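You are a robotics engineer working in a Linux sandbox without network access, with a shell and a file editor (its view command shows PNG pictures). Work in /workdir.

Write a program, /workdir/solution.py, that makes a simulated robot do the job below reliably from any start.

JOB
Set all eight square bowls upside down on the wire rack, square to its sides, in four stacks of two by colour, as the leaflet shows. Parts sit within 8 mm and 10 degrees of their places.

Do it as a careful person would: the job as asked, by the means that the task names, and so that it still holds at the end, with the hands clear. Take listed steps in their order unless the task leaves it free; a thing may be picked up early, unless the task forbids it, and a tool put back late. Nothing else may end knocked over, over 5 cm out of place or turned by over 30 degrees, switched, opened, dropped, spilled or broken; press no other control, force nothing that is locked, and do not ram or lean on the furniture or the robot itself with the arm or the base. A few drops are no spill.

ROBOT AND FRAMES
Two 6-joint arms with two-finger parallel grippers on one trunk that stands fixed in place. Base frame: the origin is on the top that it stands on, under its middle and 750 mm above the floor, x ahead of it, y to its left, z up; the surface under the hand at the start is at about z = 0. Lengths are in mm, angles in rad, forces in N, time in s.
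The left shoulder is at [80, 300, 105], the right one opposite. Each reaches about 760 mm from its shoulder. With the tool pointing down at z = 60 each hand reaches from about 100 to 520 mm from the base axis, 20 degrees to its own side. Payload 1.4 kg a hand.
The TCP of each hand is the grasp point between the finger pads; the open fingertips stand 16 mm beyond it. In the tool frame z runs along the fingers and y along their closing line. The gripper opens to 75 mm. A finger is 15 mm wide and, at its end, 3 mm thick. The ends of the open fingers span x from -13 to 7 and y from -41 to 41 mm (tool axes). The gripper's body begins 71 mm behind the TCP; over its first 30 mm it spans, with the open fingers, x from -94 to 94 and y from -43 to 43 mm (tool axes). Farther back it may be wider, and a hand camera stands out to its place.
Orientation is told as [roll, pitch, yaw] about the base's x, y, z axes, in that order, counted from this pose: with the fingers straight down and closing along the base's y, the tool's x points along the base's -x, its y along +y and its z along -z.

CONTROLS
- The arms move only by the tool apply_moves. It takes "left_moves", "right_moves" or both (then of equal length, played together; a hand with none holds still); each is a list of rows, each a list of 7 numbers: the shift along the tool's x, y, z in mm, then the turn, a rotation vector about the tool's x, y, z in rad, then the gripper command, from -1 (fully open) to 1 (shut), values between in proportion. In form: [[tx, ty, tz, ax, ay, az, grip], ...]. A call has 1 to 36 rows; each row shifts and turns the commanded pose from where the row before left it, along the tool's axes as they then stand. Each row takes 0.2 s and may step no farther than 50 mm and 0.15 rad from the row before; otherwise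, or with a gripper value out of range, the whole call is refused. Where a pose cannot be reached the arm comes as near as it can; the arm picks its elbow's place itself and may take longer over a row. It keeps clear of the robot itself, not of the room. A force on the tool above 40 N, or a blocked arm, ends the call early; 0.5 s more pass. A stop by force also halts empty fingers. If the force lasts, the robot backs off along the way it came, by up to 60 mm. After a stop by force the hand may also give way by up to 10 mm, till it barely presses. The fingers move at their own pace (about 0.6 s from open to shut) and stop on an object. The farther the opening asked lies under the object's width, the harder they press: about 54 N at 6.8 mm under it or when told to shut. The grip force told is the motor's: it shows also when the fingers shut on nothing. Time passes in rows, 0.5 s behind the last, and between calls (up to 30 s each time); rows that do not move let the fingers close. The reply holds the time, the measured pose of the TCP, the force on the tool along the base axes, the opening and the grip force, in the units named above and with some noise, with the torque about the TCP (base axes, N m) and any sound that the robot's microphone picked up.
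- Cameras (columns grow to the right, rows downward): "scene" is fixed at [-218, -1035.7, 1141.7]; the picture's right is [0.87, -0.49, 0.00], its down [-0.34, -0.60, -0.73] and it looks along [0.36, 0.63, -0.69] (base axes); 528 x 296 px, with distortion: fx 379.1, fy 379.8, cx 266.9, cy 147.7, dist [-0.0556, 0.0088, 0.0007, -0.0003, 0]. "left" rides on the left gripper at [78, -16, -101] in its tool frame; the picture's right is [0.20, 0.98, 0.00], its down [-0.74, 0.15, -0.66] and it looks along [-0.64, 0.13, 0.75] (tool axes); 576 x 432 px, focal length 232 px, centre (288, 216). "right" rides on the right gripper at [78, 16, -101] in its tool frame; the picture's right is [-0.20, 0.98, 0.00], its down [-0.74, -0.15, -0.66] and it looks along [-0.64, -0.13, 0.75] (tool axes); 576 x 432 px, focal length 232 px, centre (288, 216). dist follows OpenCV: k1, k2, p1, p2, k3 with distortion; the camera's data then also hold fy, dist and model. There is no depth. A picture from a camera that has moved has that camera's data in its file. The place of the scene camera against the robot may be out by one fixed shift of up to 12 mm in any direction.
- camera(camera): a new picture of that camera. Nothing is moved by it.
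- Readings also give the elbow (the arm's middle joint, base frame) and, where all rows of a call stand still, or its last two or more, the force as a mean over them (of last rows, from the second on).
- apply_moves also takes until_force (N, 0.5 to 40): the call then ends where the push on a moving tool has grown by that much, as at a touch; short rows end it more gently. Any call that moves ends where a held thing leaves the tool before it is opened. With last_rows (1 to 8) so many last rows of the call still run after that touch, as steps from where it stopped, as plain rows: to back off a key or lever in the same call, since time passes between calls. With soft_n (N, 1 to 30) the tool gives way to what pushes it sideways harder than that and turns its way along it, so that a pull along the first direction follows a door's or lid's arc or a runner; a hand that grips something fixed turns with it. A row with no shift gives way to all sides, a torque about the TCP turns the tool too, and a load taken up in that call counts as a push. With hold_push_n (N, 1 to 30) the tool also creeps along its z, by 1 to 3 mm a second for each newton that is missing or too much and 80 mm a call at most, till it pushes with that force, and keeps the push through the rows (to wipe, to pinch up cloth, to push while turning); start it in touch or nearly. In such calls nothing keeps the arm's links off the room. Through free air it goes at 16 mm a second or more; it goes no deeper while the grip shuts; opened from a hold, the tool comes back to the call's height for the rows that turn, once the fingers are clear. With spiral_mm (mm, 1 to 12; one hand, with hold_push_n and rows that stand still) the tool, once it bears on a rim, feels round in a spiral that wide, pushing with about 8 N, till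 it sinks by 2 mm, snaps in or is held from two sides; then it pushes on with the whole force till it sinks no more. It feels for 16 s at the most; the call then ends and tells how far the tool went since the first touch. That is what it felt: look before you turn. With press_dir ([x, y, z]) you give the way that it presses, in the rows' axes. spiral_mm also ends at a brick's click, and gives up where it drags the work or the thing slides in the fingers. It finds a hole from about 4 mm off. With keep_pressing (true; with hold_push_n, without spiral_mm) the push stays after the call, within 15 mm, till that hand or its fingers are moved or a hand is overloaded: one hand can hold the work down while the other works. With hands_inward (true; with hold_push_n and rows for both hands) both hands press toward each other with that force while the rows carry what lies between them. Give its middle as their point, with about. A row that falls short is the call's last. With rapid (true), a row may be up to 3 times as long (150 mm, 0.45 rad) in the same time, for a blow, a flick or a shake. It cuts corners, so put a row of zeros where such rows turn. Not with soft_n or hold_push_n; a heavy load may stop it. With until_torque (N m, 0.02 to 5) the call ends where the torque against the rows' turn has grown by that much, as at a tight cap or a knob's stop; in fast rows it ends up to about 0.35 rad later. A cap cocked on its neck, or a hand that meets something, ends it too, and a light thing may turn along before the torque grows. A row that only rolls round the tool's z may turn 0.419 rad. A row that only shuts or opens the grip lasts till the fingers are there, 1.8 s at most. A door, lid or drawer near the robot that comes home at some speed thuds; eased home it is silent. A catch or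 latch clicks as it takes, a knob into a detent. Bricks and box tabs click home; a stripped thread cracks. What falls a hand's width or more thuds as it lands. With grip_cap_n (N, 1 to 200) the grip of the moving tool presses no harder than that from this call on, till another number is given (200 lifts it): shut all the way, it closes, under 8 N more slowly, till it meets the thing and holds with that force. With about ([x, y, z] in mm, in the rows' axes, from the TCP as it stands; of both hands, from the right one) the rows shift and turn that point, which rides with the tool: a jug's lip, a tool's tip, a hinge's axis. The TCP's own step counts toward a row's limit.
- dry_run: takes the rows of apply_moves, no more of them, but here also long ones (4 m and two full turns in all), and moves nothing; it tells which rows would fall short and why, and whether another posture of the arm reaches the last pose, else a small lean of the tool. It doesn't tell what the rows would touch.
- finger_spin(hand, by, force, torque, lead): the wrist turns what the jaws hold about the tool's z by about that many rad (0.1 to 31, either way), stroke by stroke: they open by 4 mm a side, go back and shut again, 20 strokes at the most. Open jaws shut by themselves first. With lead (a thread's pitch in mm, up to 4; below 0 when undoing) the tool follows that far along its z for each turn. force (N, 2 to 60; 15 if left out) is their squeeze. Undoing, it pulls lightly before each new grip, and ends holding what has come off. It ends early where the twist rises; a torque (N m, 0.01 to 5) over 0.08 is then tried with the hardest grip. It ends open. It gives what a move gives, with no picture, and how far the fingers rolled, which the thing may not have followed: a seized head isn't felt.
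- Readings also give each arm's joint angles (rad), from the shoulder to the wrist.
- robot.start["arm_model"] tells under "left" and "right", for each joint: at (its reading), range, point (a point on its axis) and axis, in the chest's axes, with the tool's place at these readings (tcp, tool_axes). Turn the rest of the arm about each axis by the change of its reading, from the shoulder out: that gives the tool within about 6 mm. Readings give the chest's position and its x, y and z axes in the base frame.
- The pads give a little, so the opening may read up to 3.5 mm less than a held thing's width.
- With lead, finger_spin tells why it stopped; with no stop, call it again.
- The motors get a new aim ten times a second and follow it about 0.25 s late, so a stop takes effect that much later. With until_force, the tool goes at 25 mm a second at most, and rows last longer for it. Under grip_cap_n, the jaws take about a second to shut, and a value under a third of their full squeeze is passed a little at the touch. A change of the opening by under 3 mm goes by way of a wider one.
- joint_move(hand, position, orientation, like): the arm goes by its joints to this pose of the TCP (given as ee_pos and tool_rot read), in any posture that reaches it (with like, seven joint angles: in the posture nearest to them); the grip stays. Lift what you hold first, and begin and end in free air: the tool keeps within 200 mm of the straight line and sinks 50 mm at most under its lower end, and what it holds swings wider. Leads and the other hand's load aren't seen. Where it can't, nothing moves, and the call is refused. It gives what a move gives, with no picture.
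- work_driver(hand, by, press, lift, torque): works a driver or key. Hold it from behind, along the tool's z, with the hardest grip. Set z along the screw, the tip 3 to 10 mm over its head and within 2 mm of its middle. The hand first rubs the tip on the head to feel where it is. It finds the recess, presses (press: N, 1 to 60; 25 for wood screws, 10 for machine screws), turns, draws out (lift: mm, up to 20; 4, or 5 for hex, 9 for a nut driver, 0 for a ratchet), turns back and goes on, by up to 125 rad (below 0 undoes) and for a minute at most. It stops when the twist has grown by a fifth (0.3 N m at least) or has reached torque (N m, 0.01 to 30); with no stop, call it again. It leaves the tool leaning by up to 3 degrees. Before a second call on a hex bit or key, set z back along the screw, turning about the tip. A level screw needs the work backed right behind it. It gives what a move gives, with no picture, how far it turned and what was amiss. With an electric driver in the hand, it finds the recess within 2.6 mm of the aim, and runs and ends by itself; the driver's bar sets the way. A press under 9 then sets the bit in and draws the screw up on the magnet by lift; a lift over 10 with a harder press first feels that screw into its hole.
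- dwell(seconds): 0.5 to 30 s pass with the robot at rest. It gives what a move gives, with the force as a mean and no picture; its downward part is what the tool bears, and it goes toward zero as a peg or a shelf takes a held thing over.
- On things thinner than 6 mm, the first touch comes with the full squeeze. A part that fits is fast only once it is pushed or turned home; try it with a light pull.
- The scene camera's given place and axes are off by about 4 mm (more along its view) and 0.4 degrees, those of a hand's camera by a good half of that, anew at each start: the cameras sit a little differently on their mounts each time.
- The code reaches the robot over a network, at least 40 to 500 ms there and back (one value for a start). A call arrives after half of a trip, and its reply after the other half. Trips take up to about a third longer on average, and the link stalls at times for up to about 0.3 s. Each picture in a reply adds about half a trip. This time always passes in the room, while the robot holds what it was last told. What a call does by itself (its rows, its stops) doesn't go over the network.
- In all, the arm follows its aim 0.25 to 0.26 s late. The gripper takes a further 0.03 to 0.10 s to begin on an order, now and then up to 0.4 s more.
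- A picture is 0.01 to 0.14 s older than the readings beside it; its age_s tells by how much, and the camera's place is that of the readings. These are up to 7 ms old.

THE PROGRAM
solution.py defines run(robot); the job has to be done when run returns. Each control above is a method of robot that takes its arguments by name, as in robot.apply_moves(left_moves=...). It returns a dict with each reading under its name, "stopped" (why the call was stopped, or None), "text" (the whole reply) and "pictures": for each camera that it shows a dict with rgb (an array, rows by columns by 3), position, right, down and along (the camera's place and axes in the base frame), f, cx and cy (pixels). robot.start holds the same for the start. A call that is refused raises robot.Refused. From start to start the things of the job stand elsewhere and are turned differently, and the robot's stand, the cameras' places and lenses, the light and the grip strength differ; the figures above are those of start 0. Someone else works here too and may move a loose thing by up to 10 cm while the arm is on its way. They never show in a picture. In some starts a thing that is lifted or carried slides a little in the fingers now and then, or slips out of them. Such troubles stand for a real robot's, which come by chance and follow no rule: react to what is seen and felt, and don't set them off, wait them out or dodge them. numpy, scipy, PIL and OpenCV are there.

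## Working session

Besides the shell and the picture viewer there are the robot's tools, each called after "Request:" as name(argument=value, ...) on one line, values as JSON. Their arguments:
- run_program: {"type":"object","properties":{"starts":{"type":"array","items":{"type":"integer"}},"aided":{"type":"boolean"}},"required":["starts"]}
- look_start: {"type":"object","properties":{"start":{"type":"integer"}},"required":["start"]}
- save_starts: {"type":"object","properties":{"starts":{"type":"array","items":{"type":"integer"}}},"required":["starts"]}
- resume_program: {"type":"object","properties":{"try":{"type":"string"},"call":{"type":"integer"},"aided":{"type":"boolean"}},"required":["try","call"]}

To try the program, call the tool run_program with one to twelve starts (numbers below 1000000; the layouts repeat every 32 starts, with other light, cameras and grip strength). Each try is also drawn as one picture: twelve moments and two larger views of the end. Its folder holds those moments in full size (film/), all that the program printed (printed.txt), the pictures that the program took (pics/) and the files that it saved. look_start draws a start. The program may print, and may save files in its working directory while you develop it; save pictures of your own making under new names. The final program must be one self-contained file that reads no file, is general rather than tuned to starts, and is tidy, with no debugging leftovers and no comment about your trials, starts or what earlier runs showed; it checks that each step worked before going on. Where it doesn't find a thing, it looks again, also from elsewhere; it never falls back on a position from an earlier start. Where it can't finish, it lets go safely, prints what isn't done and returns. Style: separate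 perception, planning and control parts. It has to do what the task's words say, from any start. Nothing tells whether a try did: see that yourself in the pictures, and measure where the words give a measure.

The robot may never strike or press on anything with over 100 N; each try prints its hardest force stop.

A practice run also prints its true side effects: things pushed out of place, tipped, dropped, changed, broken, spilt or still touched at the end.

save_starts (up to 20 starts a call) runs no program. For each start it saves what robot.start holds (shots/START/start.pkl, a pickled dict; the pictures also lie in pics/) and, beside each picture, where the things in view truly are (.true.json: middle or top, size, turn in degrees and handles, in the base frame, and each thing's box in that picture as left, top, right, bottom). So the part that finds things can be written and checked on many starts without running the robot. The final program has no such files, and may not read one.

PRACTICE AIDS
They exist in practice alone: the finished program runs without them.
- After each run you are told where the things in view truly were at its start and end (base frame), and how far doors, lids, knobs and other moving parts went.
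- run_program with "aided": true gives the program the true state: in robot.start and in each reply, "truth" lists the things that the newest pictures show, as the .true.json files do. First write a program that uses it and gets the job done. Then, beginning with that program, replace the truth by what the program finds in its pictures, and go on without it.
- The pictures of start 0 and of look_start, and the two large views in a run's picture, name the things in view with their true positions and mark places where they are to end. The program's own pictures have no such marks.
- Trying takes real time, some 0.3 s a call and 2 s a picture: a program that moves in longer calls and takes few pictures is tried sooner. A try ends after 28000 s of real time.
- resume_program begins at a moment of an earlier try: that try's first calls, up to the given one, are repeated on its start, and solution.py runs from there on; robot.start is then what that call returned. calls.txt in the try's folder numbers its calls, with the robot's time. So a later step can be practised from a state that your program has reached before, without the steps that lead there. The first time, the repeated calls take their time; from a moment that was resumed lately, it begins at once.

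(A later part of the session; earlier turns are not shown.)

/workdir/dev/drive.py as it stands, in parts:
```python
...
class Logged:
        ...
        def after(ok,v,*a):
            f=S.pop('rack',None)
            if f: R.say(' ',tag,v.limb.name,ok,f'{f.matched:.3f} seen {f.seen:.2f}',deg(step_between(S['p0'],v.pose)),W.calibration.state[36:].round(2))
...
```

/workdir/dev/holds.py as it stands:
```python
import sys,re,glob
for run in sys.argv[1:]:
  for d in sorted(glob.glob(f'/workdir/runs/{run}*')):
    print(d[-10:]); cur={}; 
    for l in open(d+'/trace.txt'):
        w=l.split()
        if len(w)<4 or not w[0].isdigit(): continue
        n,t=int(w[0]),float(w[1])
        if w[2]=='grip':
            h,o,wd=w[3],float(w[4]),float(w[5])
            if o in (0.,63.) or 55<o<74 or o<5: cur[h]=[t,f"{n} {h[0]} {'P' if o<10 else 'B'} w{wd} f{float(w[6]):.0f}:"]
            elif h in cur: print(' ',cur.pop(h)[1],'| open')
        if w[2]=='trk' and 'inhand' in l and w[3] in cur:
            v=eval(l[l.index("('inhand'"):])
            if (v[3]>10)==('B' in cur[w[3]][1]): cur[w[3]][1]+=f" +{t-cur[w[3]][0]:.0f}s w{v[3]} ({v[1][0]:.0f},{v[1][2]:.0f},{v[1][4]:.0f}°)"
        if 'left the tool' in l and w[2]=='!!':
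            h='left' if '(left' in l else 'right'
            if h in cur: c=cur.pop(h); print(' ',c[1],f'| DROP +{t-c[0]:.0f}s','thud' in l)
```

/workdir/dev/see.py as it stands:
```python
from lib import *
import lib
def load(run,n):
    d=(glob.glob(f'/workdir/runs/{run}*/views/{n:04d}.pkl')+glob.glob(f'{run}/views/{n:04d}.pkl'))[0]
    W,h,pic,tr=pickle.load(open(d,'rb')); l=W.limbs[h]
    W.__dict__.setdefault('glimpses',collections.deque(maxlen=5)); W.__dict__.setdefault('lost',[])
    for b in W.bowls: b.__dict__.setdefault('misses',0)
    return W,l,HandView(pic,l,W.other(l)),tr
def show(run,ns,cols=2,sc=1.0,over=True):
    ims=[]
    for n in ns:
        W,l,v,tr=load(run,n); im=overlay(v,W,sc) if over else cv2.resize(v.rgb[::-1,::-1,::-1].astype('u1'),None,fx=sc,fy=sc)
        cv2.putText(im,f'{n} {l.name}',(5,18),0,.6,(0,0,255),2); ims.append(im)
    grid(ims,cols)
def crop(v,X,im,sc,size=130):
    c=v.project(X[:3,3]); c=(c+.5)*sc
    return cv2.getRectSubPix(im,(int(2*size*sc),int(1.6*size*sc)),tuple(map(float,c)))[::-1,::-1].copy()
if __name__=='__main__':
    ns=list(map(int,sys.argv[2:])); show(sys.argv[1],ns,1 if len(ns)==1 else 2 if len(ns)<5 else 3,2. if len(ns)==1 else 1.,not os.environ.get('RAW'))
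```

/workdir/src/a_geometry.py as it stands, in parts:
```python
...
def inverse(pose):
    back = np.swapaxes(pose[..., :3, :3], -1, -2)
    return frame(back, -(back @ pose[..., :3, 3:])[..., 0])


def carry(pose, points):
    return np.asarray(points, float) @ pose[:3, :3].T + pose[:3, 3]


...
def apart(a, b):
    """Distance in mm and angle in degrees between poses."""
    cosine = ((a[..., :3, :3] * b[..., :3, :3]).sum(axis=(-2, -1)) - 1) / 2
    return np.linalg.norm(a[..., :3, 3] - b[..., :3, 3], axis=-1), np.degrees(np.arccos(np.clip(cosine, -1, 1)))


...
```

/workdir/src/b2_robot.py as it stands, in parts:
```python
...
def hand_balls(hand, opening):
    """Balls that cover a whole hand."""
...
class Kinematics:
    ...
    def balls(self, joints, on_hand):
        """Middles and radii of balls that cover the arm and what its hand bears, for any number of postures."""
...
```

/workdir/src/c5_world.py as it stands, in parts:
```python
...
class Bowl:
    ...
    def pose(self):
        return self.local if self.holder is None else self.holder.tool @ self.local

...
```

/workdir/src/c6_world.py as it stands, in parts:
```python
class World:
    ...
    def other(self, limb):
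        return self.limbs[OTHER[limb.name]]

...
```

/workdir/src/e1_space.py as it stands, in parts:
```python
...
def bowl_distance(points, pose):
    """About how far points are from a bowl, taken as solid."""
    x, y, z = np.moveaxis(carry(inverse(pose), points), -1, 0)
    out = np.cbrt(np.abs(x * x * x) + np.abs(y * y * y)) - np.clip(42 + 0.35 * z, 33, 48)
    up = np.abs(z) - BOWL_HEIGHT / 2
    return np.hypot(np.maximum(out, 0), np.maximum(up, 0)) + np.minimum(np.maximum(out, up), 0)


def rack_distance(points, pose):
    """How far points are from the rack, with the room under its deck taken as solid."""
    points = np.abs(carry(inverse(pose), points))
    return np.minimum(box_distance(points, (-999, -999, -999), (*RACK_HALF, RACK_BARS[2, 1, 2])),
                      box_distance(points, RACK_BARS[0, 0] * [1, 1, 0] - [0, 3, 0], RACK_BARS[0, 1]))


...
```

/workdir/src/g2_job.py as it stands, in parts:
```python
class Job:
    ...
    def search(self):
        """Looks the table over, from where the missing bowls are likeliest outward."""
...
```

Request:
run_program(starts=[1,3,4,5], aided=true)

```text
start 1: the program ran to its end; ended at 2651 s after 1154 calls; force stops 0; side effects: none; picture: runs/021_start1/film.png
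truly, at the start (base frame, mm): square bowl middle [300.0, 286.0, 22.0], turned -91.0 degrees; square bowl middle [422.0, -405.0, 22.0], turned -124.0 degrees; square bowl middle [251.0, 435.0, 22.0], turned -176.0 degrees; square bowl middle [436.0, -238.0, 22.0], turned -84.0 degrees; square bowl middle [458.0, 320.0, 22.0], turned 138.0 degrees; square bowl middle [245.0, -230.0, 22.0], turned -72.0 degrees; square bowl middle [434.0, 460.0, 22.0], turned 0.0 degrees; square bowl middle [254.0, -420.0, 22.0], turned -35.0 degrees; bowl leaflet middle [616.0, -350.0, 133.0], turned -90.0 degrees; wire rack middle [383.0, 12.0, 86.0], turned -90.0 degrees
truly, at the end (base frame, mm): square bowl middle [333.0, 75.0, 181.0], turned -177.0 degrees; square bowl middle [333.0, 75.0, 171.0], turned 3.0 degrees; square bowl middle [436.0, 73.0, 172.0], turned 179.0 degrees; square bowl middle [432.0, -44.0, 171.0], turned -1.0 degrees; bowl leaflet middle [616.0, -350.0, 133.0], turned -90.0 degrees; wire rack middle [382.0, 12.0, 86.0], turned -90.0 degrees
69 the pink bowl is not seen where it was
250 the blue bowl is not seen where it was
265 the right arm was stopped: stopped in row 12 (right hand): the held thing left the tool; the commanded pose is now the measured one
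265 the blue bowl has left the fingers
723 the left arm was stopped: stopped in row 27 (left hand): the held thing left the tool; the commanded pose is now the measured one
723 the pink bowl has left the fingers
1010 the right arm was stopped: stopped in row 15 (right hand): the held thing left the tool; the commanded pose is now the measured one
1010 the green bowl has left the fingers
1147 the left arm was stopped: stopped in row 29 (left hand): the held thing left the tool; the commanded pose is now the measured one
1151 the yellow bowl has slipped
1151 the yellow bowl has left the fingers
1154 not done: the upper blue bowl is not in its place
1154 not done: the upper pink bowl is not in its place
1154 not done: the upper green bowl is not in its place
1154 not done: the upper yellow bowl is not in its place

start 3: the program ran to its end; ended at 1092 s after 578 calls; force stops 0; side effects: none; picture: runs/021_start3/film.png
truly, at the start (base frame, mm): square bowl middle [291.0, 226.0, 22.0], turned -66.0 degrees; square bowl middle [427.0, -412.0, 22.0], turned 176.0 degrees; square bowl middle [285.0, 358.0, 22.0], turned -97.0 degrees; square bowl middle [406.0, -285.0, 22.0], turned 98.0 degrees; square bowl middle [553.0, 216.0, 22.0], turned -128.0 degrees; square bowl middle [221.0, -328.0, 22.0], turned 37.0 degrees; square bowl middle [466.0, 503.0, 22.0], turned -1.0 degrees; square bowl middle [269.0, -539.0, 22.0], turned 37.0 degrees; wire rack middle [383.0, -38.0, 86.0], turned -90.0 degrees; bowl leaflet middle [616.0, -468.0, 133.0], turned -91.0 degrees
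truly, at the end (base frame, mm): square bowl middle [291.0, 226.0, 22.0], turned -66.0 degrees; square bowl middle [336.0, 22.0, 171.0], turned 179.0 degrees; square bowl middle [432.0, 23.0, 181.0], turned 1.0 degrees; square bowl middle [432.0, 23.0, 171.0], turned 1.0 degrees; square bowl middle [291.0, -108.0, 22.0], turned 78.0 degrees; square bowl middle [334.0, -94.0, 171.0], turned -180.0 degrees; square bowl middle [433.0, -95.0, 171.0], turned 0.0 degrees; square bowl middle [433.0, -95.0, 181.0], turned -90.0 degrees; wire rack middle [384.0, -38.0, 86.0], turned -90.0 degrees; bowl leaflet middle [616.0, -468.0, 133.0], turned -91.0 degrees
53 the left arm was stopped: stopped in row 1 (right hand): the held thing left the tool; the commanded pose is now the measured one
56 the blue bowl has slipped
56 the blue bowl has left the fingers
184 the right arm did not follow
242 the green bowl lies elsewhere than planned
269 the left arm was stopped: stopped in row 1 (right hand): the held thing left the tool; the commanded pose is now the measured one
269 the green bowl has left the fingers
463 the right arm was stopped: stopped in row 9 (right hand): the held thing left the tool; the commanded pose is now the measured one
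463 the green bowl has left the fingers
578 not done: the upper green bowl is not in its place
578 not done: the upper yellow bowl is not in its place

start 4: the program ran to its end; ended at 634 s after 312 calls; force stops 0; side effects: none; picture: runs/021_start4/film.png
truly, at the start (base frame, mm): square bowl middle [255.0, 307.0, 22.0], turned 115.0 degrees; square bowl middle [395.0, -386.0, 22.0], turned -127.0 degrees; square bowl middle [222.0, 514.0, 22.0], turned -145.0 degrees; square bowl middle [427.0, -182.0, 22.0], turned -85.0 degrees; square bowl middle [498.0, 367.0, 22.0], turned -168.0 degrees; square bowl middle [294.0, -225.0, 22.0], turned 161.0 degrees; square bowl middle [469.0, 578.0, 22.0], turned -50.0 degrees; square bowl middle [231.0, -398.0, 22.0], turned 85.0 degrees; bowl leaflet middle [608.0, -346.0, 133.0], turned -85.0 degrees; wire rack middle [383.0, 62.0, 86.0], turned -90.0 degrees
truly, at the end (base frame, mm): square bowl middle [255.0, 307.0, 22.0], turned 115.0 degrees; square bowl middle [335.0, 126.0, 171.0], turned 90.0 degrees; square bowl middle [699.0, 5.0, 22.0], turned 162.0 degrees; square bowl middle [433.0, 126.0, 171.0], turned 180.0 degrees; square bowl middle [337.0, 8.0, 171.0], turned 89.0 degrees; square bowl middle [294.0, -225.0, 22.0], turned 161.0 degrees; square bowl middle [431.0, 10.0, 171.0], turned -1.0 degrees; square bowl middle [431.0, 10.0, 181.0], turned 89.0 degrees; wire rack middle [383.0, 62.0, 86.0], turned -90.0 degrees; bowl leaflet middle [608.0, -346.0, 133.0], turned -85.0 degrees
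104 the green bowl is not seen where it was
132 the right arm was stopped: stopped in row 12 (right hand): the held thing left the tool; the commanded pose is now the measured one
135 the green bowl has slipped
135 the green bowl has left the fingers
304 the left arm was stopped: stopped in row 15 (left hand): the held thing left the tool; the commanded pose is now the measured one
304 the pink bowl has left the fingers
310 neither hand can take the pink bowl
310 neither hand can take the pink bowl
310 neither hand can take the pink bowl
310 neither hand can take the pink bowl
310 neither hand can take the pink bowl
310 neither hand can take the pink bowl
310 neither hand can take the pink bowl
310 neither hand can take the pink bowl
310 neither hand can take the pink bowl
310 neither hand can take the pink bowl
310 neither hand can take the pink bowl
310 neither hand can take the pink bowl
310 neither hand can take the pink bowl
310 neither hand can take the pink bowl
310 neither hand can take the pink bowl
310 neither hand can take the pink bowl
310 neither hand can take the pink bowl
310 neither hand can take the pink bowl
312 not done: the upper pink bowl is not in its place
312 not done: the upper green bowl is not in its place
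312 not done: the upper yellow bowl is not in its place

start 5: the program ran to its end; ended at 645 s after 357 calls; force stops 0; side effects: none; picture: runs/021_start5/film.png
truly, at the start (base frame, mm): square bowl middle [240.0, 219.0, 22.0], turned -100.0 degrees; square bowl middle [395.0, -529.0, 22.0], turned 119.0 degrees; square bowl middle [243.0, 387.0, 22.0], turned 117.0 degrees; square bowl middle [400.0, -364.0, 22.0], turned -44.0 degrees; square bowl middle [457.0, 263.0, 22.0], turned -11.0 degrees; square bowl middle [233.0, -319.0, 22.0], turned -147.0 degrees; square bowl middle [481.0, 419.0, 22.0], turned -23.0 degrees; square bowl middle [263.0, -480.0, 22.0], turned -90.0 degrees; bowl leaflet middle [618.0, -416.0, 133.0], turned -90.0 degrees; wire rack middle [383.0, -38.0, 86.0], turned -90.0 degrees
truly, at the end (base frame, mm): square bowl middle [335.0, 26.0, 181.0], turned -180.0 degrees; square bowl middle [335.0, 26.0, 171.0], turned -90.0 degrees; square bowl middle [434.0, 26.0, 181.0], turned 0.0 degrees; square bowl middle [434.0, 26.0, 171.0], turned 0.0 degrees; square bowl middle [335.0, -93.0, 171.0], turned -89.0 degrees; square bowl middle [335.0, -93.0, 181.0], turned 91.0 degrees; square bowl middle [432.0, -93.0, 171.0], turned -2.0 degrees; square bowl middle [432.0, -93.0, 181.0], turned -2.0 degrees; wire rack middle [384.0, -38.0, 86.0], turned -90.0 degrees; bowl leaflet middle [618.0, -416.0, 133.0], turned -90.0 degrees
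357 all eight bowls are in their places
```

```bash
cd /workdir; python dev/holds.py 021 | cut -c1-200
```

```text
021_start1
  41 l P w2.2 f60: +2s w2.2 (1,1,1°) +13s w2.2 (0,2,1°) | open
  55 r B w73.4 f53: +7s w73.1 (0,-0,-1°) | open
  94 l B w72.2 f58: | open
  81 r P w2.4 f59: +2s w2.4 (-0,2,0°) +13s w2.4 (-1,0,-0°) | open
  97 l B w73.1 f53: +6s w73.1 (-0,0,-2°) | open
  118 l P w2.4 f60: +2s w2.4 (1,3,0°) +11s w2.4 (0,2,-0°) | open
  131 r B w73.0 f59: +8s w72.9 (0,-0,-0°) | open
  149 r P w2.2 f60: +2s w2.2 (3,-2,0°) +10s w2.2 (8,-4,-2°) | open
  161 l B w73.4 f60: +7s w73.4 (-1,1,-1°) | open
  225 r P w2.6 f60: +2s w2.6 (0,-1,1°) +9s w2.3 (0,3,0°) | open
  243 l P w2.4 f60: +2s w2.4 (1,3,0°) +8s w2.4 (1,3,-0°) +22s w2.4 (1,3,-0°) | open
  263 r B w73.3 f58: | DROP +5s True
  570 l B w72.9 f60: +2s w72.9 (1,-0,-1°) +10s w72.1 (-0,-2,2°) | open
  589 l B w73.1 f58: +2s w73.0 (0,-0,-0°) +9s w73.0 (0,0,-0°) | open
  687 l P w2.3 f60: +2s w2.3 (1,5,1°) +12s w2.3 (3,3,-0°) | open
  718 l B w71.5 f45: | open
  706 r P w2.1 f60: +2s w1.7 (2,0,-0°) +8s w1.7 (4,-2,-1°) | open
  721 l B w72.9 f59: | DROP +8s True
  976 r P w2.1 f60: +2s w2.1 (-0,-0,-1°) +11s w2.1 (-1,1,0°) | open
  1005 r B w72.6 f57: | open
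  993 l P w2.3 f60: +2s w2.3 (0,2,-1°) +10s w2.3 (-1,2,-0°) | open
  1008 r B w73.6 f55: | DROP +5s True
  1110 l P w2.3 f60: +2s w2.3 (0,0,-0°) +10s w2.3 (0,1,-0°) | open
  1142 l B w72.4 f57: | open
  1128 r P w2.4 f59: +2s w2.3 (1,1,-0°) +7s w2.3 (3,-0,-1°) | open
  1145 l B w72.7 f59: | DROP +8s False
021_start3
  52 r B w73.2 f44: | DROP +1s False
  87 l P w2.6 f50: +2s w2.6 (1,-1,0°) +10s w2.6 (-1,2,1°) | open
  99 r B w72.8 f49: +7s w72.7 (-4,3,-2°) | open
  132 l B w72.5 f48: | open
  121 r P w2.4 f50: +2s w2.4 (1,1,-1°) +10s w2.4 (-1,1,1°) | open
  135 l B w73.3 f50: +6s w73.3 (2,-0,-2°) | open
  212 r P w2.1 f50: +2s w2.1 (-0,-1,0°) +8s w2.1 (0,-1,-0°) | open
  222 l B w73.4 f50: +8s w73.1 (0,-0,-1°) | open
  268 r B w73.8 f48: | DROP +1s False
  285 r P w2.5 f50: +2s w2.5 (1,0,-1°) +9s w2.5 (1,-1,-1°) | open
  300 l P w2.3 f50: +2s w2.3 (0,-0,-0°) +10s w2.3 (-1,1,-0°) | open
  312 r B w73.2 f50: +8s w72.0 (-2,-2,-1°) | open
  330 r P w2.5 f50: +2s w2.5 (-1,-1,0°) +10s w2.5 (1,-1,-1°) | open
  341 l B w72.8 f50: +6s w72.7 (-3,2,-0°) | open
  358 r P w2.3 f50: +2s w2.5 (1,-1,1°) +13s w2.5 (-0,-0,-3°) | open
  375 l P w2.8 f50: +2s w2.8 (-0,0,0°) +10s w2.8 (-1,2,-0°) | open
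  387 r B w73.4 f46: +6s w71.3 (0,0,0°) | open
  405 l P w2.4 f50: +2s w2.4 (0,1,0°) +10s w2.4 (1,0,-0°) | open
  421 r P w2.5 f50: +2s w2.6 (3,-1,-1°) +9s w2.6 (2,2,-1°) | open
  434 l B w73.1 f50: +7s w73.0 (2,-1,-0°) | open
  457 r B w72.6 f49: | open
  460 r B w73.3 f49: +2s w73.3 (1,-1,-2°) | DROP +5s True
  477 r B w73.1 f49: +2s w72.7 (-2,-1,-1°) +5s w72.7 (-2,-1,-1°) | open
  497 r B w72.7 f50: +2s w72.7 (-1,-2,-1°) +2s w72.7 (-1,-2,-1°) | open
  518 r B w72.9 f50: +2s w72.8 (-2,-0,-0°) +6s w72.7 (-3,0,0°) | open
  542 r B w73.2 f49: +2s w72.9 (-0,-2,-1°) +7s w72.6 (-0,-2,-1°) | open
  564 r B w72.9 f50: +2s w72.4 (-2,-1,-1°) +6s w72.4 (-3,-0,-1°) | open
021_start4
  42 l P w2.4 f60: +2s w2.4 (1,2,0°) +11s w2.4 (-0,2,0°) | open
  53 r B w72.7 f59: +8s w72.6 (-2,-0,1°) | open
  76 r P w2.0 f61: +2s w2.0 (-2,2,-1°) +11s w1.9 (-2,2,3°) | open
  88 l B w72.8 f59: +8s w72.8 (-2,2,-2°) | open
  119 l P w2.1 f60: +2s w2.1 (-0,4,0°) +11s w2.1 (-0,3,0°) | open
  130 r B w73.3 f53: | DROP +5s True
  156 l B w73.1 f60: +2s w73.1 (0,-0,-2°) +9s w73.0 (0,-0,-2°) | open
  175 r B w73.4 f56: +2s w73.4 (-1,0,-0°) +9s w71.9 (-2,-2,-0°) | open
  195 r P w2.1 f60: +2s w2.1 (1,-0,1°) +11s w2.5 (-0,1,-3°) | open
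  206 l B w73.2 f60: +5s w73.1 (-2,1,-2°) | open
  223 r P w2.4 f59: +2s w2.4 (3,2,0°) +10s w2.4 (3,3,0°) | open
  252 r B w72.6 f52: | open
  240 l P w2.2 f60: +2s w2.2 (-0,-0,-1°) +11s w2.2 (-0,-0,-1°) | open
  255 r B w73.5 f60: +9s w72.2 (-0,-4,2°) | open
  274 l P w2.4 f60: +2s w2.4 (-0,1,-0°) +10s w2.4 (-0,2,-1°) | open
  290 r P w2.4 f60: +2s w2.3 (-2,5,3°) +9s w2.3 (-2,-2,6°) | open
  302 l B w73.5 f59: | DROP +5s True
021_start5
  36 l P w2.4 f54: +2s w2.3 (-2,-1,-1°) +10s w2.3 (-3,0,-1°) | open
  47 r B w73.2 f54: +7s w73.1 (-0,-1,-2°) | open
  66 r P w2.5 f53: +2s w2.5 (1,-1,0°) +12s w2.5 (-0,-2,1°) | open
  78 l B w73.1 f53: +5s w73.1 (0,-1,-1°) | open
  101 l P w2.1 f53: +2s w2.1 (0,1,-0°) +11s w2.1 (-1,2,1°) | open
  113 r B w73.2 f53: +7s w73.1 (-2,2,-1°) | open
  149 l B w72.3 f42: | open
  136 r P w2.4 f54: +2s w2.4 (-2,-2,-1°) +10s w2.4 (-3,-2,-1°) | open
  152 l B w73.5 f54: +7s w73.5 (-0,-0,-0°) | open
  174 r P w2.1 f54: +2s w2.1 (-1,1,-1°) +13s w2.1 (-2,2,-0°) | open
  194 l P w2.4 f54: +2s w2.3 (0,1,-1°) +9s w2.3 (-2,4,-0°) | open
  206 r B w72.9 f53: +7s w72.8 (-2,1,-1°) | open
  228 l P w2.6 f54: +2s w2.6 (2,2,1°) +9s w2.6 (1,4,1°) | open
  259 l B w72.2 f42: | open
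  247 r P w2.6 f54: +2s w2.3 (-0,-0,-0°) +8s w2.3 (-1,-0,-0°) | open
  262 l B w72.8 f54: +8s w72.8 (-2,2,-2°) | open
  280 r P w2.8 f54: +2s w2.8 (0,1,-1°) +9s w2.8 (-0,3,-2°) | open
  297 l P w2.2 f54: +2s w2.2 (-1,4,-0°) +8s w2.2 (-1,2,-1°) | open
  309 r B w73.4 f54: +8s w73.4 (0,-0,-1°) | open
  340 l B w67.0 f1: | open
  327 r P w2.6 f54: +2s w2.5 (1,1,0°) +14s w2.5 (1,1,1°) | open
  343 l B w73.5 f54: +9s w73.5 (0,-0,-2°) | open
```

```bash
cd /workdir; sed -n '/take/,$p' runs/021_start3/trace.txt | cut -c1-210 | grep -v "trk.*True.* 0.0$" | head -130
```

```text
 31   82.2 == take blue
 33   87.2   grip left 36.0 35.6 0.0 [-1.4, 1.6, -3.8] 1.1s
 36   92.4   settle left 0 [1.2 0.3] [1.2 0.3]
 38   93.9   settle left 0 [0.8 0.3] [0.8 0.3]
 39   95.0   grip left 0.0 2.2 49.9 [-2.6, -0.1, 2.4] 1.1s
 41   96.9   trk left blue True m 0.94 s 0.88 n1 est [ 53.4 551.7  81.4] tilt 2 err [-6.6  6.7  5.4] ttilt 3 ('inhand', [1.0, -0.4, 0.7, 1.1, 0.4, 1.2], 'w', 2.2)
 41   96.9 == hand_over left blue  
 44  107.0   trk left blue True m 0.98 s 0.81 n1 est [-201.4  120.7  217.9] tilt 108 err [-2.4 -0.3  2.9] ttilt 109 ('inhand', [-0.3, -0.7, 2.2, 2.6, 0.5, 2.3], 'w', 2.2)
 46  110.5   trk right blue True m 0.97 s 0.62 n1 est [-202.5  123.   219.7] tilt 111 err [-3.5  2.   4.7] ttilt 109 ('inhand', [-0.2, -1.4, 4.0, 3.7, -3.1, 2.0], 'w', 2.2)
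 49  114.2   settle right 2 [2.6 1.4] [1.9 0.3]
 50  114.2   trk right blue True m 0.98 s 0.84 n1 est [-201.8  122.3  217.2] tilt 108 err [-2.8  1.3  3.2] ttilt 109 ('inhand', [0.7, 0.2, 1.9, 1.2, 0.1, -0.2], 'w', 2.2)
 52  116.8   grip right 67.0 73.2 44.4 [4.5, 0.4, 2.3] 1.1s
 53  117.9 !! apply_moves stopped in row 1 (right hand): the held thing left the tool; the commanded pose is now the measured one ['stopped in row 1 (right hand): the held thing left the tool; the commanded pos
 53  117.9 PRINT the left arm was stopped: stopped in row 1 (right hand): the held thing left the tool; the commanded pose is now the measured one
 53  117.9 == recover
 54  119.6 == stack right blue  
 56  125.3 PRINT the blue bowl has slipped
 56  125.3 == recover
 56  125.3 PRINT the blue bowl has left the fingers
 57  126.4   grip right 75.0 74.9 0.0 [3.0, 1.7, 3.8] 1.1s
 58  127.3 == inspect
 60  130.2   rack right True 0.146 seen 0.86 [ 1.2  0.7  0.1  0.  -0.2  0. ] [383.87 -34.13   0.02]
 63  136.6   rack left True 0.182 seen 0.83 [-2.5  2.5  1.7  0.3  0.3  0.7] [383.7  -33.91   0.02]
 63  136.6 == search
 66  144.9   rack right True 0.143 seen 0.62 [-0.6 -1.1  0.7 -0.1  0.3  0.2] [383.48 -33.89   0.02]
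 69  152.5   rack left True 0.214 seen 0.63 [ 2.7 -0.9  0.5 -0.1 -0.6 -0. ] [383.65 -33.6    0.02]
 80  180.7   new right blue m 0.97 s 1.00 est [-239.    13.7   23.1] tilt 1 err [-3.   1.7  1.1] ttilt 0 0.0
 80  180.7 == take blue
 84  194.1   settle left 0 [1.6 0.2] [1.6 0.2]
 86  195.8   settle left 0 [1.3 0.2] [1.3 0.2]
 87  196.8   grip left 0.0 2.6 50.0 [0.1, 0.5, 3.4] 1.0s
 89  198.7   trk left blue True m 1.00 s 0.88 n1 est [-222.5   28.5   81.9] tilt 1 err [-2.5 -2.5  3.9] ttilt 2 ('inhand', [1.3, -0.4, -0.6, 0.1, 0.3, 0.2], 'w', 2.6)
 89  198.7 == hand_over left blue  
 92  207.1   trk left blue True m 0.94 s 0.82 n1 est [-191.1  143.5  199.5] tilt 112 err [-3.1 -0.5  1.5] ttilt 113 ('inhand', [-0.6, -0.8, 1.6, 2.0, 0.6, 2.1], 'w', 2.6)
 94  210.5   trk right blue True m 0.96 s 0.58 n1 est [-191.7  145.6  201.1] tilt 112 err [-3.7  1.6  3.1] ttilt 113 ('inhand', [-3.4, -2.6, 2.1, 1.1, -1.0, 4.3], 'w', 2.6)
 96  213.4   settle right 1 [3.5 0.9] [0.4 0.3]
 97  213.4   trk right blue True m 0.99 s 0.83 n1 est [-191.9  145.   200.2] tilt 113 err [-3.9  1.   2.2] ttilt 113 ('inhand', [-1.2, -0.6, 3.0, 2.1, 1.0, 0.5], 'w', 2.6)
 99  216.1   grip right 67.0 72.8 49.4 [6.4, 3.3, 3.6] 1.1s
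100  217.2   grip left 36.0 36.4 0.1 [1.5, -0.3, 2.2] 1.1s
100  217.2 == stack right blue  
102  222.9   trk right blue True m 0.71 s 0.92 n2 est [ 41.2 -43.8 247.2] tilt 179 err [ 2.2 -2.8  0.2] ttilt 179 ('inhand', [-3.9, -0.8, 3.4, -0.7, -1.7, 0.6], 'w', 72.7)
102  222.9   hover right True 0.193 seen 0.30 [ 1.6 -1.8 -1.3 -0.2  0.1  0.3] [383.45 -33.6    0.01]
105  227.2   settle right 2 [3.8 0.4] [2.1 0.3]
106  228.6   grip right 75.0 75.0 0.0 [0.5, 0.6, -1.8] 1.4s
107  230.5 == inspect
109  233.6   rack right True 0.132 seen 0.76 [ 0.8  1.2 -0.3  0.1 -0.2  0.1] [383.4  -33.41   0.01]
109  233.6   trk right blue True m 0.98 s 1.00 n1 est [ 48.5 -56.8 170.4] tilt 179 err [ 0.5  0.2 -0.6] ttilt 180 None
111  236.7   rack left True 0.174 seen 0.61 [-1.6  0.1  0.9 -0.   0.   0.4] [383.21 -33.26   0.02]
111  236.7   trk left blue True m 0.97 s 1.00 n1 est [ 47.4 -55.8 171.3] tilt 179 err [-0.6  1.2  0.3] ttilt 180 None
111  236.7 == take pink
113  243.2   grip right 36.0 36.1 0.0 [2.2, -0.3, 2.9] 1.0s
117  253.9   settle right 1 [2.1 0.4] [0.5 0.3]
120  256.3   settle right 1 [2.9 0.8] [0.7 0.3]
121  257.4   grip right 0.0 2.4 49.9 [-0.4, -1.3, 3.4] 1.1s
123  259.3   trk right pink True m 1.00 s 0.77 n1 est [   3.6 -247.6   86.9] tilt 2 err [ 0.6 -0.6  0.9] ttilt 2 ('inhand', [0.7, -0.2, 1.2, 1.3, -0.8, 1.1], 'w', 2.4)
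123  259.3 == hand_over right pink  
125  267.7   trk right pink True m 0.98 s 0.77 n1 est [-146.3  -28.3  298.3] tilt 115 err [-0.3 -0.3  1.3] ttilt 115 ('inhand', [-0.6, 0.1, 0.9, 1.2, 0.9, 2.2], 'w', 2.4)
126  269.0   grip left 75.0 75.2 0.1 [-3.1, 0.6, -3.6] 1.3s
128  272.1   trk left pink True m 0.99 s 0.62 n1 est [-148.6  -29.6  300.2] tilt 113 err [-2.6 -1.6  3.2] ttilt 115 ('inhand', [0.5, -2.0, 1.4, 2.0, -1.1, 4.4], 'w', 2.4)
129  274.1   settle left 0 [2.  0.8] [2.  0.8]
130  274.1   trk left pink True m 0.97 s 0.87 n1 est [-147.4  -30.   300.2] tilt 114 err [-1.4 -2.   4.2] ttilt 115 ('inhand', [2.1, -1.5, 0.1, 0.6, -0.1, 2.4], 'w', 2.4)
132  277.0   grip left 67.0 72.5 47.9 [0.6, 0.4, 0.5] 1.3s
133  278.4   grip left 75.0 74.9 0.0 [-1.0, 2.4, -2.0] 1.4s
135  280.3   grip left 67.0 73.3 49.7 [0.8, 6.0, 0.0] 0.9s
136  281.4   grip right 36.0 36.1 0.1 [-3.1, 1.5, 1.5] 1.1s
136  281.4 == stack left pink  
138  286.1   trk left pink True m 0.85 s 0.90 n1 est [ 51.   56.2 239.5] tilt 175 err [-3.  -0.8  0.5] ttilt 175 ('inhand', [1.7, 0.1, -0.3, -0.8, -1.6, -1.2], 'w', 73.3)
138  286.1   hover left True 0.199 seen 0.22 [-0.   0.4 -0.2 -0.1  0.1 -0.2] [383.11 -33.16   0.02]
141  290.0   settle left 2 [4.1 0.5] [1.5 0.2]
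142  290.9   grip left 75.0 75.0 0.0 [0.5, 0.7, -1.2] 0.9s
143  292.8 == inspect
145  295.9   rack left True 0.092 seen 0.47 [-1.8 -1.  -1.1 -0.2  0.6  0. ] [383.28 -33.15   0.01]
145  295.9   trk left pink None m 0.28 s 1.00 n14 est [ 49.7  63.  171.4] tilt 180 err [  1.7 120.    0.4] ttilt 180 None
145  295.9   trk left blue None m 0.63 s 1.00 n8 est [ 47.4 -55.8 171.3] tilt 179 err [-0.6  1.2  0.3] ttilt 180 149.4
147  300.1   rack right True 0.134 seen 0.71 [ 0.6  0.9 -0.5  0.1 -0.2 -0. ] [383.41 -33.04   0.01]
147  300.1   trk right blue True m 0.92 s 0.94 n1 est [ 47.9 -56.7 171.4] tilt 180 err [-0.1  0.3  0.4] ttilt 180 149.4
147  300.1   trk right pink False m 0.49 s 1.00 n8 est [ 49.7  63.  171.4] tilt 180 err [  1.7 120.    0.4] ttilt 180 None
147  300.1 == search
150  305.6   rack left True 0.179 seen 0.30 [-0.1  1.   0.9  0.4 -0.   0.1] [383.33 -33.06   0.02]
150  305.6   trk left green False m 0.53 s 1.00 n8 est [166.4 258.   22.2] tilt 0 err [-2.6  4.   0.2] ttilt 0 0.0
153  314.6   rack right True 0.128 seen 0.72 [-0.2  0.1 -0.2  0.   0.1 -0. ] [383.32 -33.01   0.01]
153  314.6   trk right blue True m 0.99 s 1.00 n1 est [ 48.4 -57.6 172.3] tilt 180 err [ 0.4 -0.6  1.3] ttilt 180 149.4
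156  322.6   trk left yellow False m 0.69 s 0.94 n8 est [-93.3 264.2  24. ] tilt 1 err [-0.3  0.2  2. ] ttilt 0 0.0
184  392.5 PRINT the right arm did not follow
184  392.5 == recover
184  392.5 == search
188  400.2   rack left True 0.183 seen 0.27 [ 1.5  0.5  1.3 -0.3 -0.2 -0.3] [383.31 -33.23   0.01]
188  400.2   new left yellow m 1.00 s 1.00 est [-93.  266.9  21.3] tilt 0 err [-0.   2.9 -0.7] ttilt 0 0.0
193  409.4   new left green m 0.95 s 1.00 est [169.1 255.9  22.4] tilt 0 err [0.1 1.9 0.4] ttilt 0 0.0
195  413.2   trk left pink None m 0.43 s 1.00 n8 est [-106.   399.3   20.7] tilt 1 err [-7.   3.3 -1.3] ttilt 0 0.0
198  420.4   rack right True 0.138 seen 0.56 [-0.8  0.9  0.  -0.   0.3  0.2] [383.38 -33.07   0.02]
198  420.4   trk right blue True m 0.99 s 1.00 n1 est [ 48.2 -57.1 172.5] tilt 180 err [ 0.2 -0.1  1.5] ttilt 180 149.4
200  427.5 !! apply_moves None ['heard: thud']
201  427.5   new left pink m 0.97 s 1.00 est [-254.4  204.9   26.7] tilt 0 err [-4.4 -1.1  4.7] ttilt 0 0.0
201  427.5 == take pink
204  436.6   trk right green False m 0.72 s 0.78 n8 est [170.1 253.2  22.7] tilt 0 err [ 1.1 -0.8  0.7] ttilt 0 0.0
208  441.6   settle right 3 [2.4 0.5] [2.5 0.2]
209  441.6   new right green m 0.99 s 0.63 est [170.  262.9  22.3] tilt 1 err [1.  8.9 0.3] ttilt 0 0.0
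211  444.0   settle right 1 [3.7 0.3] [0.9 0.1]
212  445.1   grip right 0.0 2.1 50.1 [-0.2, -4.3, 0.5] 1.1s
214  447.0   trk right pink True m 0.96 s 0.83 n1 est [-236.3  200.    93.8] tilt 0 err [-2.3  0.   4.8] ttilt 1 ('inhand', [-0.5, 0.2, -1.4, -0.8, 0.3, -1.6], 'w', 2.1)
214  447.0 == hand_over right pink  
216  453.4   trk right pink True m 0.99 s 0.83 n1 est [-183.9   90.2  278.9] tilt 126 err [0.1 0.2 3.9] ttilt 125 ('inhand', [0.1, 0.6, -1.3, -0.9, -0.4, -1.3], 'w', 2.1)
218  456.8   trk left pink True m 0.97 s 0.49 n1 est [-186.    87.9  277.9] tilt 127 err [-2.  -2.1  2.9] ttilt 125 ('inhand', [-0.0, 0.9, 0.5, -0.9, 2.5, 0.7], 'w', 2.1)
219  458.7   settle left 0 [1.8 1. ] [1.8 1. ]
220  458.7   trk left pink True m 0.84 s 0.82 n2 est [-184.    87.6  277.8] tilt 126 err [ 0.  -2.4  3.8] ttilt 125 ('inhand', [-1.7, 1.7, 0.4, -0.8, -0.3, -1.2], 'w', 2.1)
222  461.2   grip left 67.0 73.4 49.8 [0.0, 2.2, 1.2] 1.0s
223  462.5   grip right 36.0 36.1 0.1 [0.3, -0.3, 1.7] 1.3s
223  462.5 == stack left pink  
225  468.9   trk left pink True m 0.83 s 0.91 n2 est [ 53.1  61.1 239.6] tilt 174 err [-0.9  0.1  0.6] ttilt 174 ('inhand', [0.4, -0.4, -0.1, -1.5, -1.1, 0.3], 'w', 73.1)
225  468.9   hover left True 0.197 seen 0.21 [-0.2  0.1 -0.7 -0.1  0.1 -0.2] [383.48 -33.07   0.01]
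227  471.9   settle left 1 [3.1 0.9] [2.  0.3]
228  473.3   grip left 75.0 75.4 0.1 [0.3, -0.8, -0.2] 1.4s
229  475.2 == inspect
231  478.6   rack left True 0.165 seen 0.62 [-1.3  3.8  0.9  0.4  0.7 -0.2] [382.96 -33.21   0.02]
231  478.6   trk left pink True m 1.00 s 1.00 n1 est [ 47.5  63.1 171.8] tilt 177 err [-1.5  2.1  0.8] ttilt 180 None
231  478.6   trk left blue True m 0.97 s 1.00 n1 est [ 47.7 -55.9 170.7] tilt 179 err [-0.3  1.1 -0.3] ttilt 180 149.4
233  486.3   rack right True 0.129 seen 0.57 [-0.8  0.1  0.5  0.1  0.   0. ] [383.06 -33.21   0.02]
233  486.3   trk right blue True m 0.99 s 0.93 n1 est [ 48.4 -57.  170.8] tilt 180 err [ 0.4  0.  -0.2] ttilt 180 149.4
233  486.3   trk right pink True m 0.95 s 1.00 n1 est [ 47.6  61.  172.2] tilt 178 err [-1.4  0.   1.2] ttilt 180 None
233  486.3 == take green
235  491.4   grip left 36.0 36.3 0.1 [-0.9, 0.7, 0.4] 1.2s
241  500.4   settle left 3 [3.8 0.7] [3.6 0.5]
242  500.4 PRINT the green bowl lies elsewhere than planned
242  500.4 == recover
243  501.7   grip left 75.0 75.1 0.0 [-1.9, 0.6, -0.4] 1.3s
244  503.2 == take green
245  504.4   grip left 36.0 36.1 0.0 [-9.9, -1.7, -4.7] 1.2s
249  510.4   settle left 1 [9.9 1.2] [1.8 0.5]
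254  514.5   settle left 3 [4.9 0.6] [1.2 0.2]
```

```bash
cd /workdir; ls runs/021_start4; sed -n '128,136p' runs/021_start4/calls.txt | cut -c1-400; grep -n -A3 -B12 "left the tool" runs/021_start4/trace.txt | cut -c1-260 | head -60
```

```text
calls.txt
film
film.png
moves.jsonl
pics
printed.txt
solution.py
trace.txt
views
128 265.8 s camera
129 267.4 s apply_moves
130 268.5 s apply_moves
131 269.7 s apply_moves
132 273.3 s apply_moves
133 274.3 s joint_move
134 276.9 s apply_moves
135 277.1 s camera
136 279.1 s apply_moves
115-118  246.6   settle left 3 [5.3 0.6] [1.  0.3]
116-119  247.9   grip left 0.0 2.1 59.9 [-0.3, 0.0, -0.3] 1.3s
117-121  250.4   trk left green True m 0.97 s 0.87 n1 est [131.6 405.7  84.2] tilt 3 err [-3.4  2.7  1.2] ttilt 2 ('inhand', [-0.1, -0.1, 3.7, 4.4, 0.3, 2.3], 'w', 2.1)
118-121  250.4 == hand_over left green  
119-123  258.6   trk left green True m 1.00 s 0.88 n1 est [-228.3  -40.2  279.2] tilt 114 err [-1.3 -3.2  2.2] ttilt 114 ('inhand', [-0.3, -0.6, 2.8, 2.8, 0.2, 2.2], 'w', 2.1)
120-124  260.2   grip right 75.0 75.2 0.0 [0.3, 0.2, 0.0] 1.6s
121-126  263.4   trk right green True m 0.92 s 0.49 n1 est [-231.4  -40.3  279.8] tilt 115 err [-4.4 -3.3  2.8] ttilt 114 ('inhand', [2.3, -1.4, 2.9, 2.3, 3.3, -0.0], 'w', 2.1)
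122-127  265.5   settle right 0 [1.  1.1] [1.  1.1]
123-128  265.5   trk right green True m 1.00 s 0.83 n1 est [-229.   -38.4  278.5] tilt 113 err [-2.  -1.4  1.5] ttilt 114 ('inhand', [-0.3, -1.6, 4.0, 2.9, -0.8, 2.1], 'w', 2.1)
124-130  268.5   grip right 67.0 73.3 53.4 [-0.1, -6.0, -0.4] 1.1s
125-131  269.7   grip left 36.0 36.2 0.1 [1.4, 0.6, 3.3] 1.2s
126-131  269.7 == stack right green  
127:132  273.3 !! apply_moves stopped in row 12 (right hand): the held thing left the tool; the commanded pose is now the measured one ['heard: thud', 'stopped in row 12 (right hand): the held thing left the tool; the commanded pose is now the measured one']
128:132  273.3 PRINT the right arm was stopped: stopped in row 12 (right hand): the held thing left the tool; the commanded pose is now the measured one
129-132  273.3 == recover
130-132  273.3 == stack right green  
131-135  276.9 PRINT the green bowl has slipped
--
300-292  593.9 == hand_over right pink  
301-294  601.0   trk right pink True m 0.98 s 0.82 n1 est [-151.5 -128.1  361.1] tilt 115 err [3.5 0.9 2.1] ttilt 116 ('inhand', [-2.0, -0.4, -1.9, 2.3, 6.3, 5.3], 'w', 2.3)
302-295  602.5   grip left 75.0 75.1 0.1 [0.4, -0.2, 1.7] 1.5s
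303-297  605.6   trk left pink True m 0.96 s 0.57 n1 est [-157.6 -129.3  363.9] tilt 115 err [-2.6 -1.3  4.9] ttilt 116 ('inhand', [1.7, -5.1, -1.5, 4.0, 4.6, 2.9], 'w', 2.3)
304-297  605.6   trk left yellow True m 0.97 s 0.57 n1 est [-130.6  245.8   22.6] tilt 1 err [-2.6  0.8  0.6] ttilt 0 0.0
305-299  608.7   settle left 1 [2.8 0.5] [1.2 0.3]
306-300  608.7   trk left pink True m 0.96 s 0.88 n1 est [-154.9 -129.8  362.8] tilt 114 err [ 0.1 -1.8  4.8] ttilt 116 ('inhand', [1.7, -3.2, -3.1, 2.0, 4.9, 3.5], 'w', 2.3)
307-300  608.7   trk left green True m 1.00 s 0.54 n1 est [ -87.5 -290.4   21.7] tilt 0 err [ 1.5 -3.4 -0.3] ttilt 0 0.0
308-300  608.7   trk left yellow True m 1.00 s 0.87 n1 est [-130.5  245.5   23.6] tilt 0 err [-2.5  0.5  1.6] ttilt 0 0.0
309-302  611.6   grip left 67.0 73.5 58.8 [-1.8, 3.2, 0.1] 1.1s
310-303  612.8   grip right 36.0 36.2 0.1 [1.0, -1.0, 0.1] 1.2s
311-303  612.8 == stack left pink  
312:304  617.0 !! apply_moves stopped in row 15 (left hand): the held thing left the tool; the commanded pose is now the measured one ['heard: thud', 'stopped in row 15 (left hand): the held thing left the tool; the commanded pose is now the measured one']
313:304  617.0 PRINT the left arm was stopped: stopped in row 15 (left hand): the held thing left the tool; the commanded pose is now the measured one
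314-304  617.0 == recover
315-304  617.0 PRINT the pink bowl has left the fingers
316-306  619.1   grip left 75.0 75.0 0.1 [0.3, 0.5, 0.5] 2.1s
```

```bash
cd /workdir/dev; cat > dropgeo.py <<'E'
from see import *
import re
for d in sorted(glob.glob(f'/workdir/runs/{sys.argv[1]}*')):
    M=[json.loads(l) for l in open(d+'/moves.jsonl')]; vs=sorted(int(os.path.basename(p)[:-4]) for p in glob.glob(d+'/views/*.pkl'))
    for l in open(d+'/trace.txt'):
        if '!!' in l and 'left the tool' in l:
            n=int(l.split()[0]); h='left' if '(left' in l else 'right'; row=int(re.search(r'row (\d+)',l)[1])
            W,_,v,tr=load(os.path.basename(d),max(x for x in vs if x<n)); limb=W.limbs[h]; o=W.other(limb)
            before=[m for m in M if m['n']<n and m['hand']==h][-1]; after=[m for m in M if m['n']>n and m['hand']==h][0]
            o.joints=np.array([m for m in M if m['n']<n and m['hand']==o.name][-1]['q'])
            T0=limb.model.pose(np.array(before['q'])); T1=limb.model.pose(np.array(after['q0'])); L=inverse(BASE_GRASPS[0].held)
            B0,B1=T0@L,T1@L
            m,r=o.model.balls(o.joints,hand_balls(o.name,36)); 
            print(d[-6:],n,h,'row',row,'moved',np.round(apart(B0,B1)),'from',B0[:3,3].round(),'to',B1[:3,3].round(),'tilt',np.degrees(np.arccos([B0[2,2],B1[2,2]])).round(),'gap giver',(bowl_distance(m,B1)-r).min().round(),'rack',rack_distance(carry(B1,BOWL_SHAPE),W.rack).min().round(),'grav in tool',(-T1[2,:3]).round(2))
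E
python dropgeo.py 021; python dropgeo.py 016 2>&1 | tail -1; cat ../runs/021_start4/printed.txt | head -3; ls ../runs/021_start4/film ../runs/021_start4/pics | head -30
```

```text
start1 265 right row 12 moved [290.  54.] from [217.  58. 249.] to [446. -58. 386.] tilt [102. 119.] gap giver 237.0 rack 176.0 grav in tool [ 0.36 -0.87  0.33]
start1 723 left row 27 moved [278.  72.] from [252. -95. 298.] to [461.  72. 372.] tilt [105. 150.] gap giver 217.0 rack 174.0 grav in tool [0.73 0.44 0.52]
start1 1010 right row 15 moved [419.  80.] from [192. 109. 240.] to [414.  23. 585.] tilt [114.  96.] gap giver 328.0 rack 381.0 grav in tool [ 0.26 -0.96 -0.08]
start1 1147 left row 29 moved [220.  90.] from [219. -97. 326.] to [340.  72. 251.] tilt [ 93. 172.] gap giver 178.0 rack 72.0 grav in tool [0.74 0.02 0.67]
start3 53 right row 1 moved [2. 0.] from [181.  84. 217.] to [179.  85. 217.] tilt [108. 109.] gap giver -16.0 rack 70.0 grav in tool [-0.38 -0.56  0.74]
start3 269 right row 1 moved [2. 0.] from [162.  -5. 256.] to [161.  -5. 256.] tilt [92. 92.] gap giver -16.0 rack 113.0 grav in tool [-0.24 -0.94  0.25]
start3 463 right row 9 moved [11.  4.] from [332. -93. 233.] to [330. -89. 243.] tilt [178. 178.] gap giver 315.0 rack 68.0 grav in tool [ 0.66 -0.03  0.75]
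start4 132 right row 12 moved [238.  51.] from [158.  24. 278.] to [378.  29. 371.] tilt [114. 133.] gap giver 172.0 rack 169.0 grav in tool [ 0.6  -0.7   0.38]
start4 304 left row 15 moved [285.  64.] from [231. -68. 362.] to [442. 100. 269.] tilt [114. 173.] gap giver 236.0 rack 90.0 grav in tool [0.69 0.1  0.71]
FileNotFoundError: [Errno 2] No such file or directory: '/workdir/runs/016_start1/moves.jsonl'
104 the green bowl is not seen where it was
132 the right arm was stopped: stopped in row 12 (right hand): the held thing left the tool; the commanded pose is now the measured one
135 the green bowl has slipped
../runs/021_start4/film:
00_0s.png
01_32s.png
02_69s.png
03_97s.png
04_127s.png
05_167s.png
06_216s.png
07_273s.png
08_345s.png
09_428s.png
10_536s.png
11_634s.png

../runs/021_start4/pics:
000_left.json
000_left.png
000_right.json
000_right.png
000_scene.json
000_scene.png
007_left.json
007_left.png
011_left.json
011_left.png
014_left.json
014_left.png
016_left.json
016_left.png
020_right.json
```

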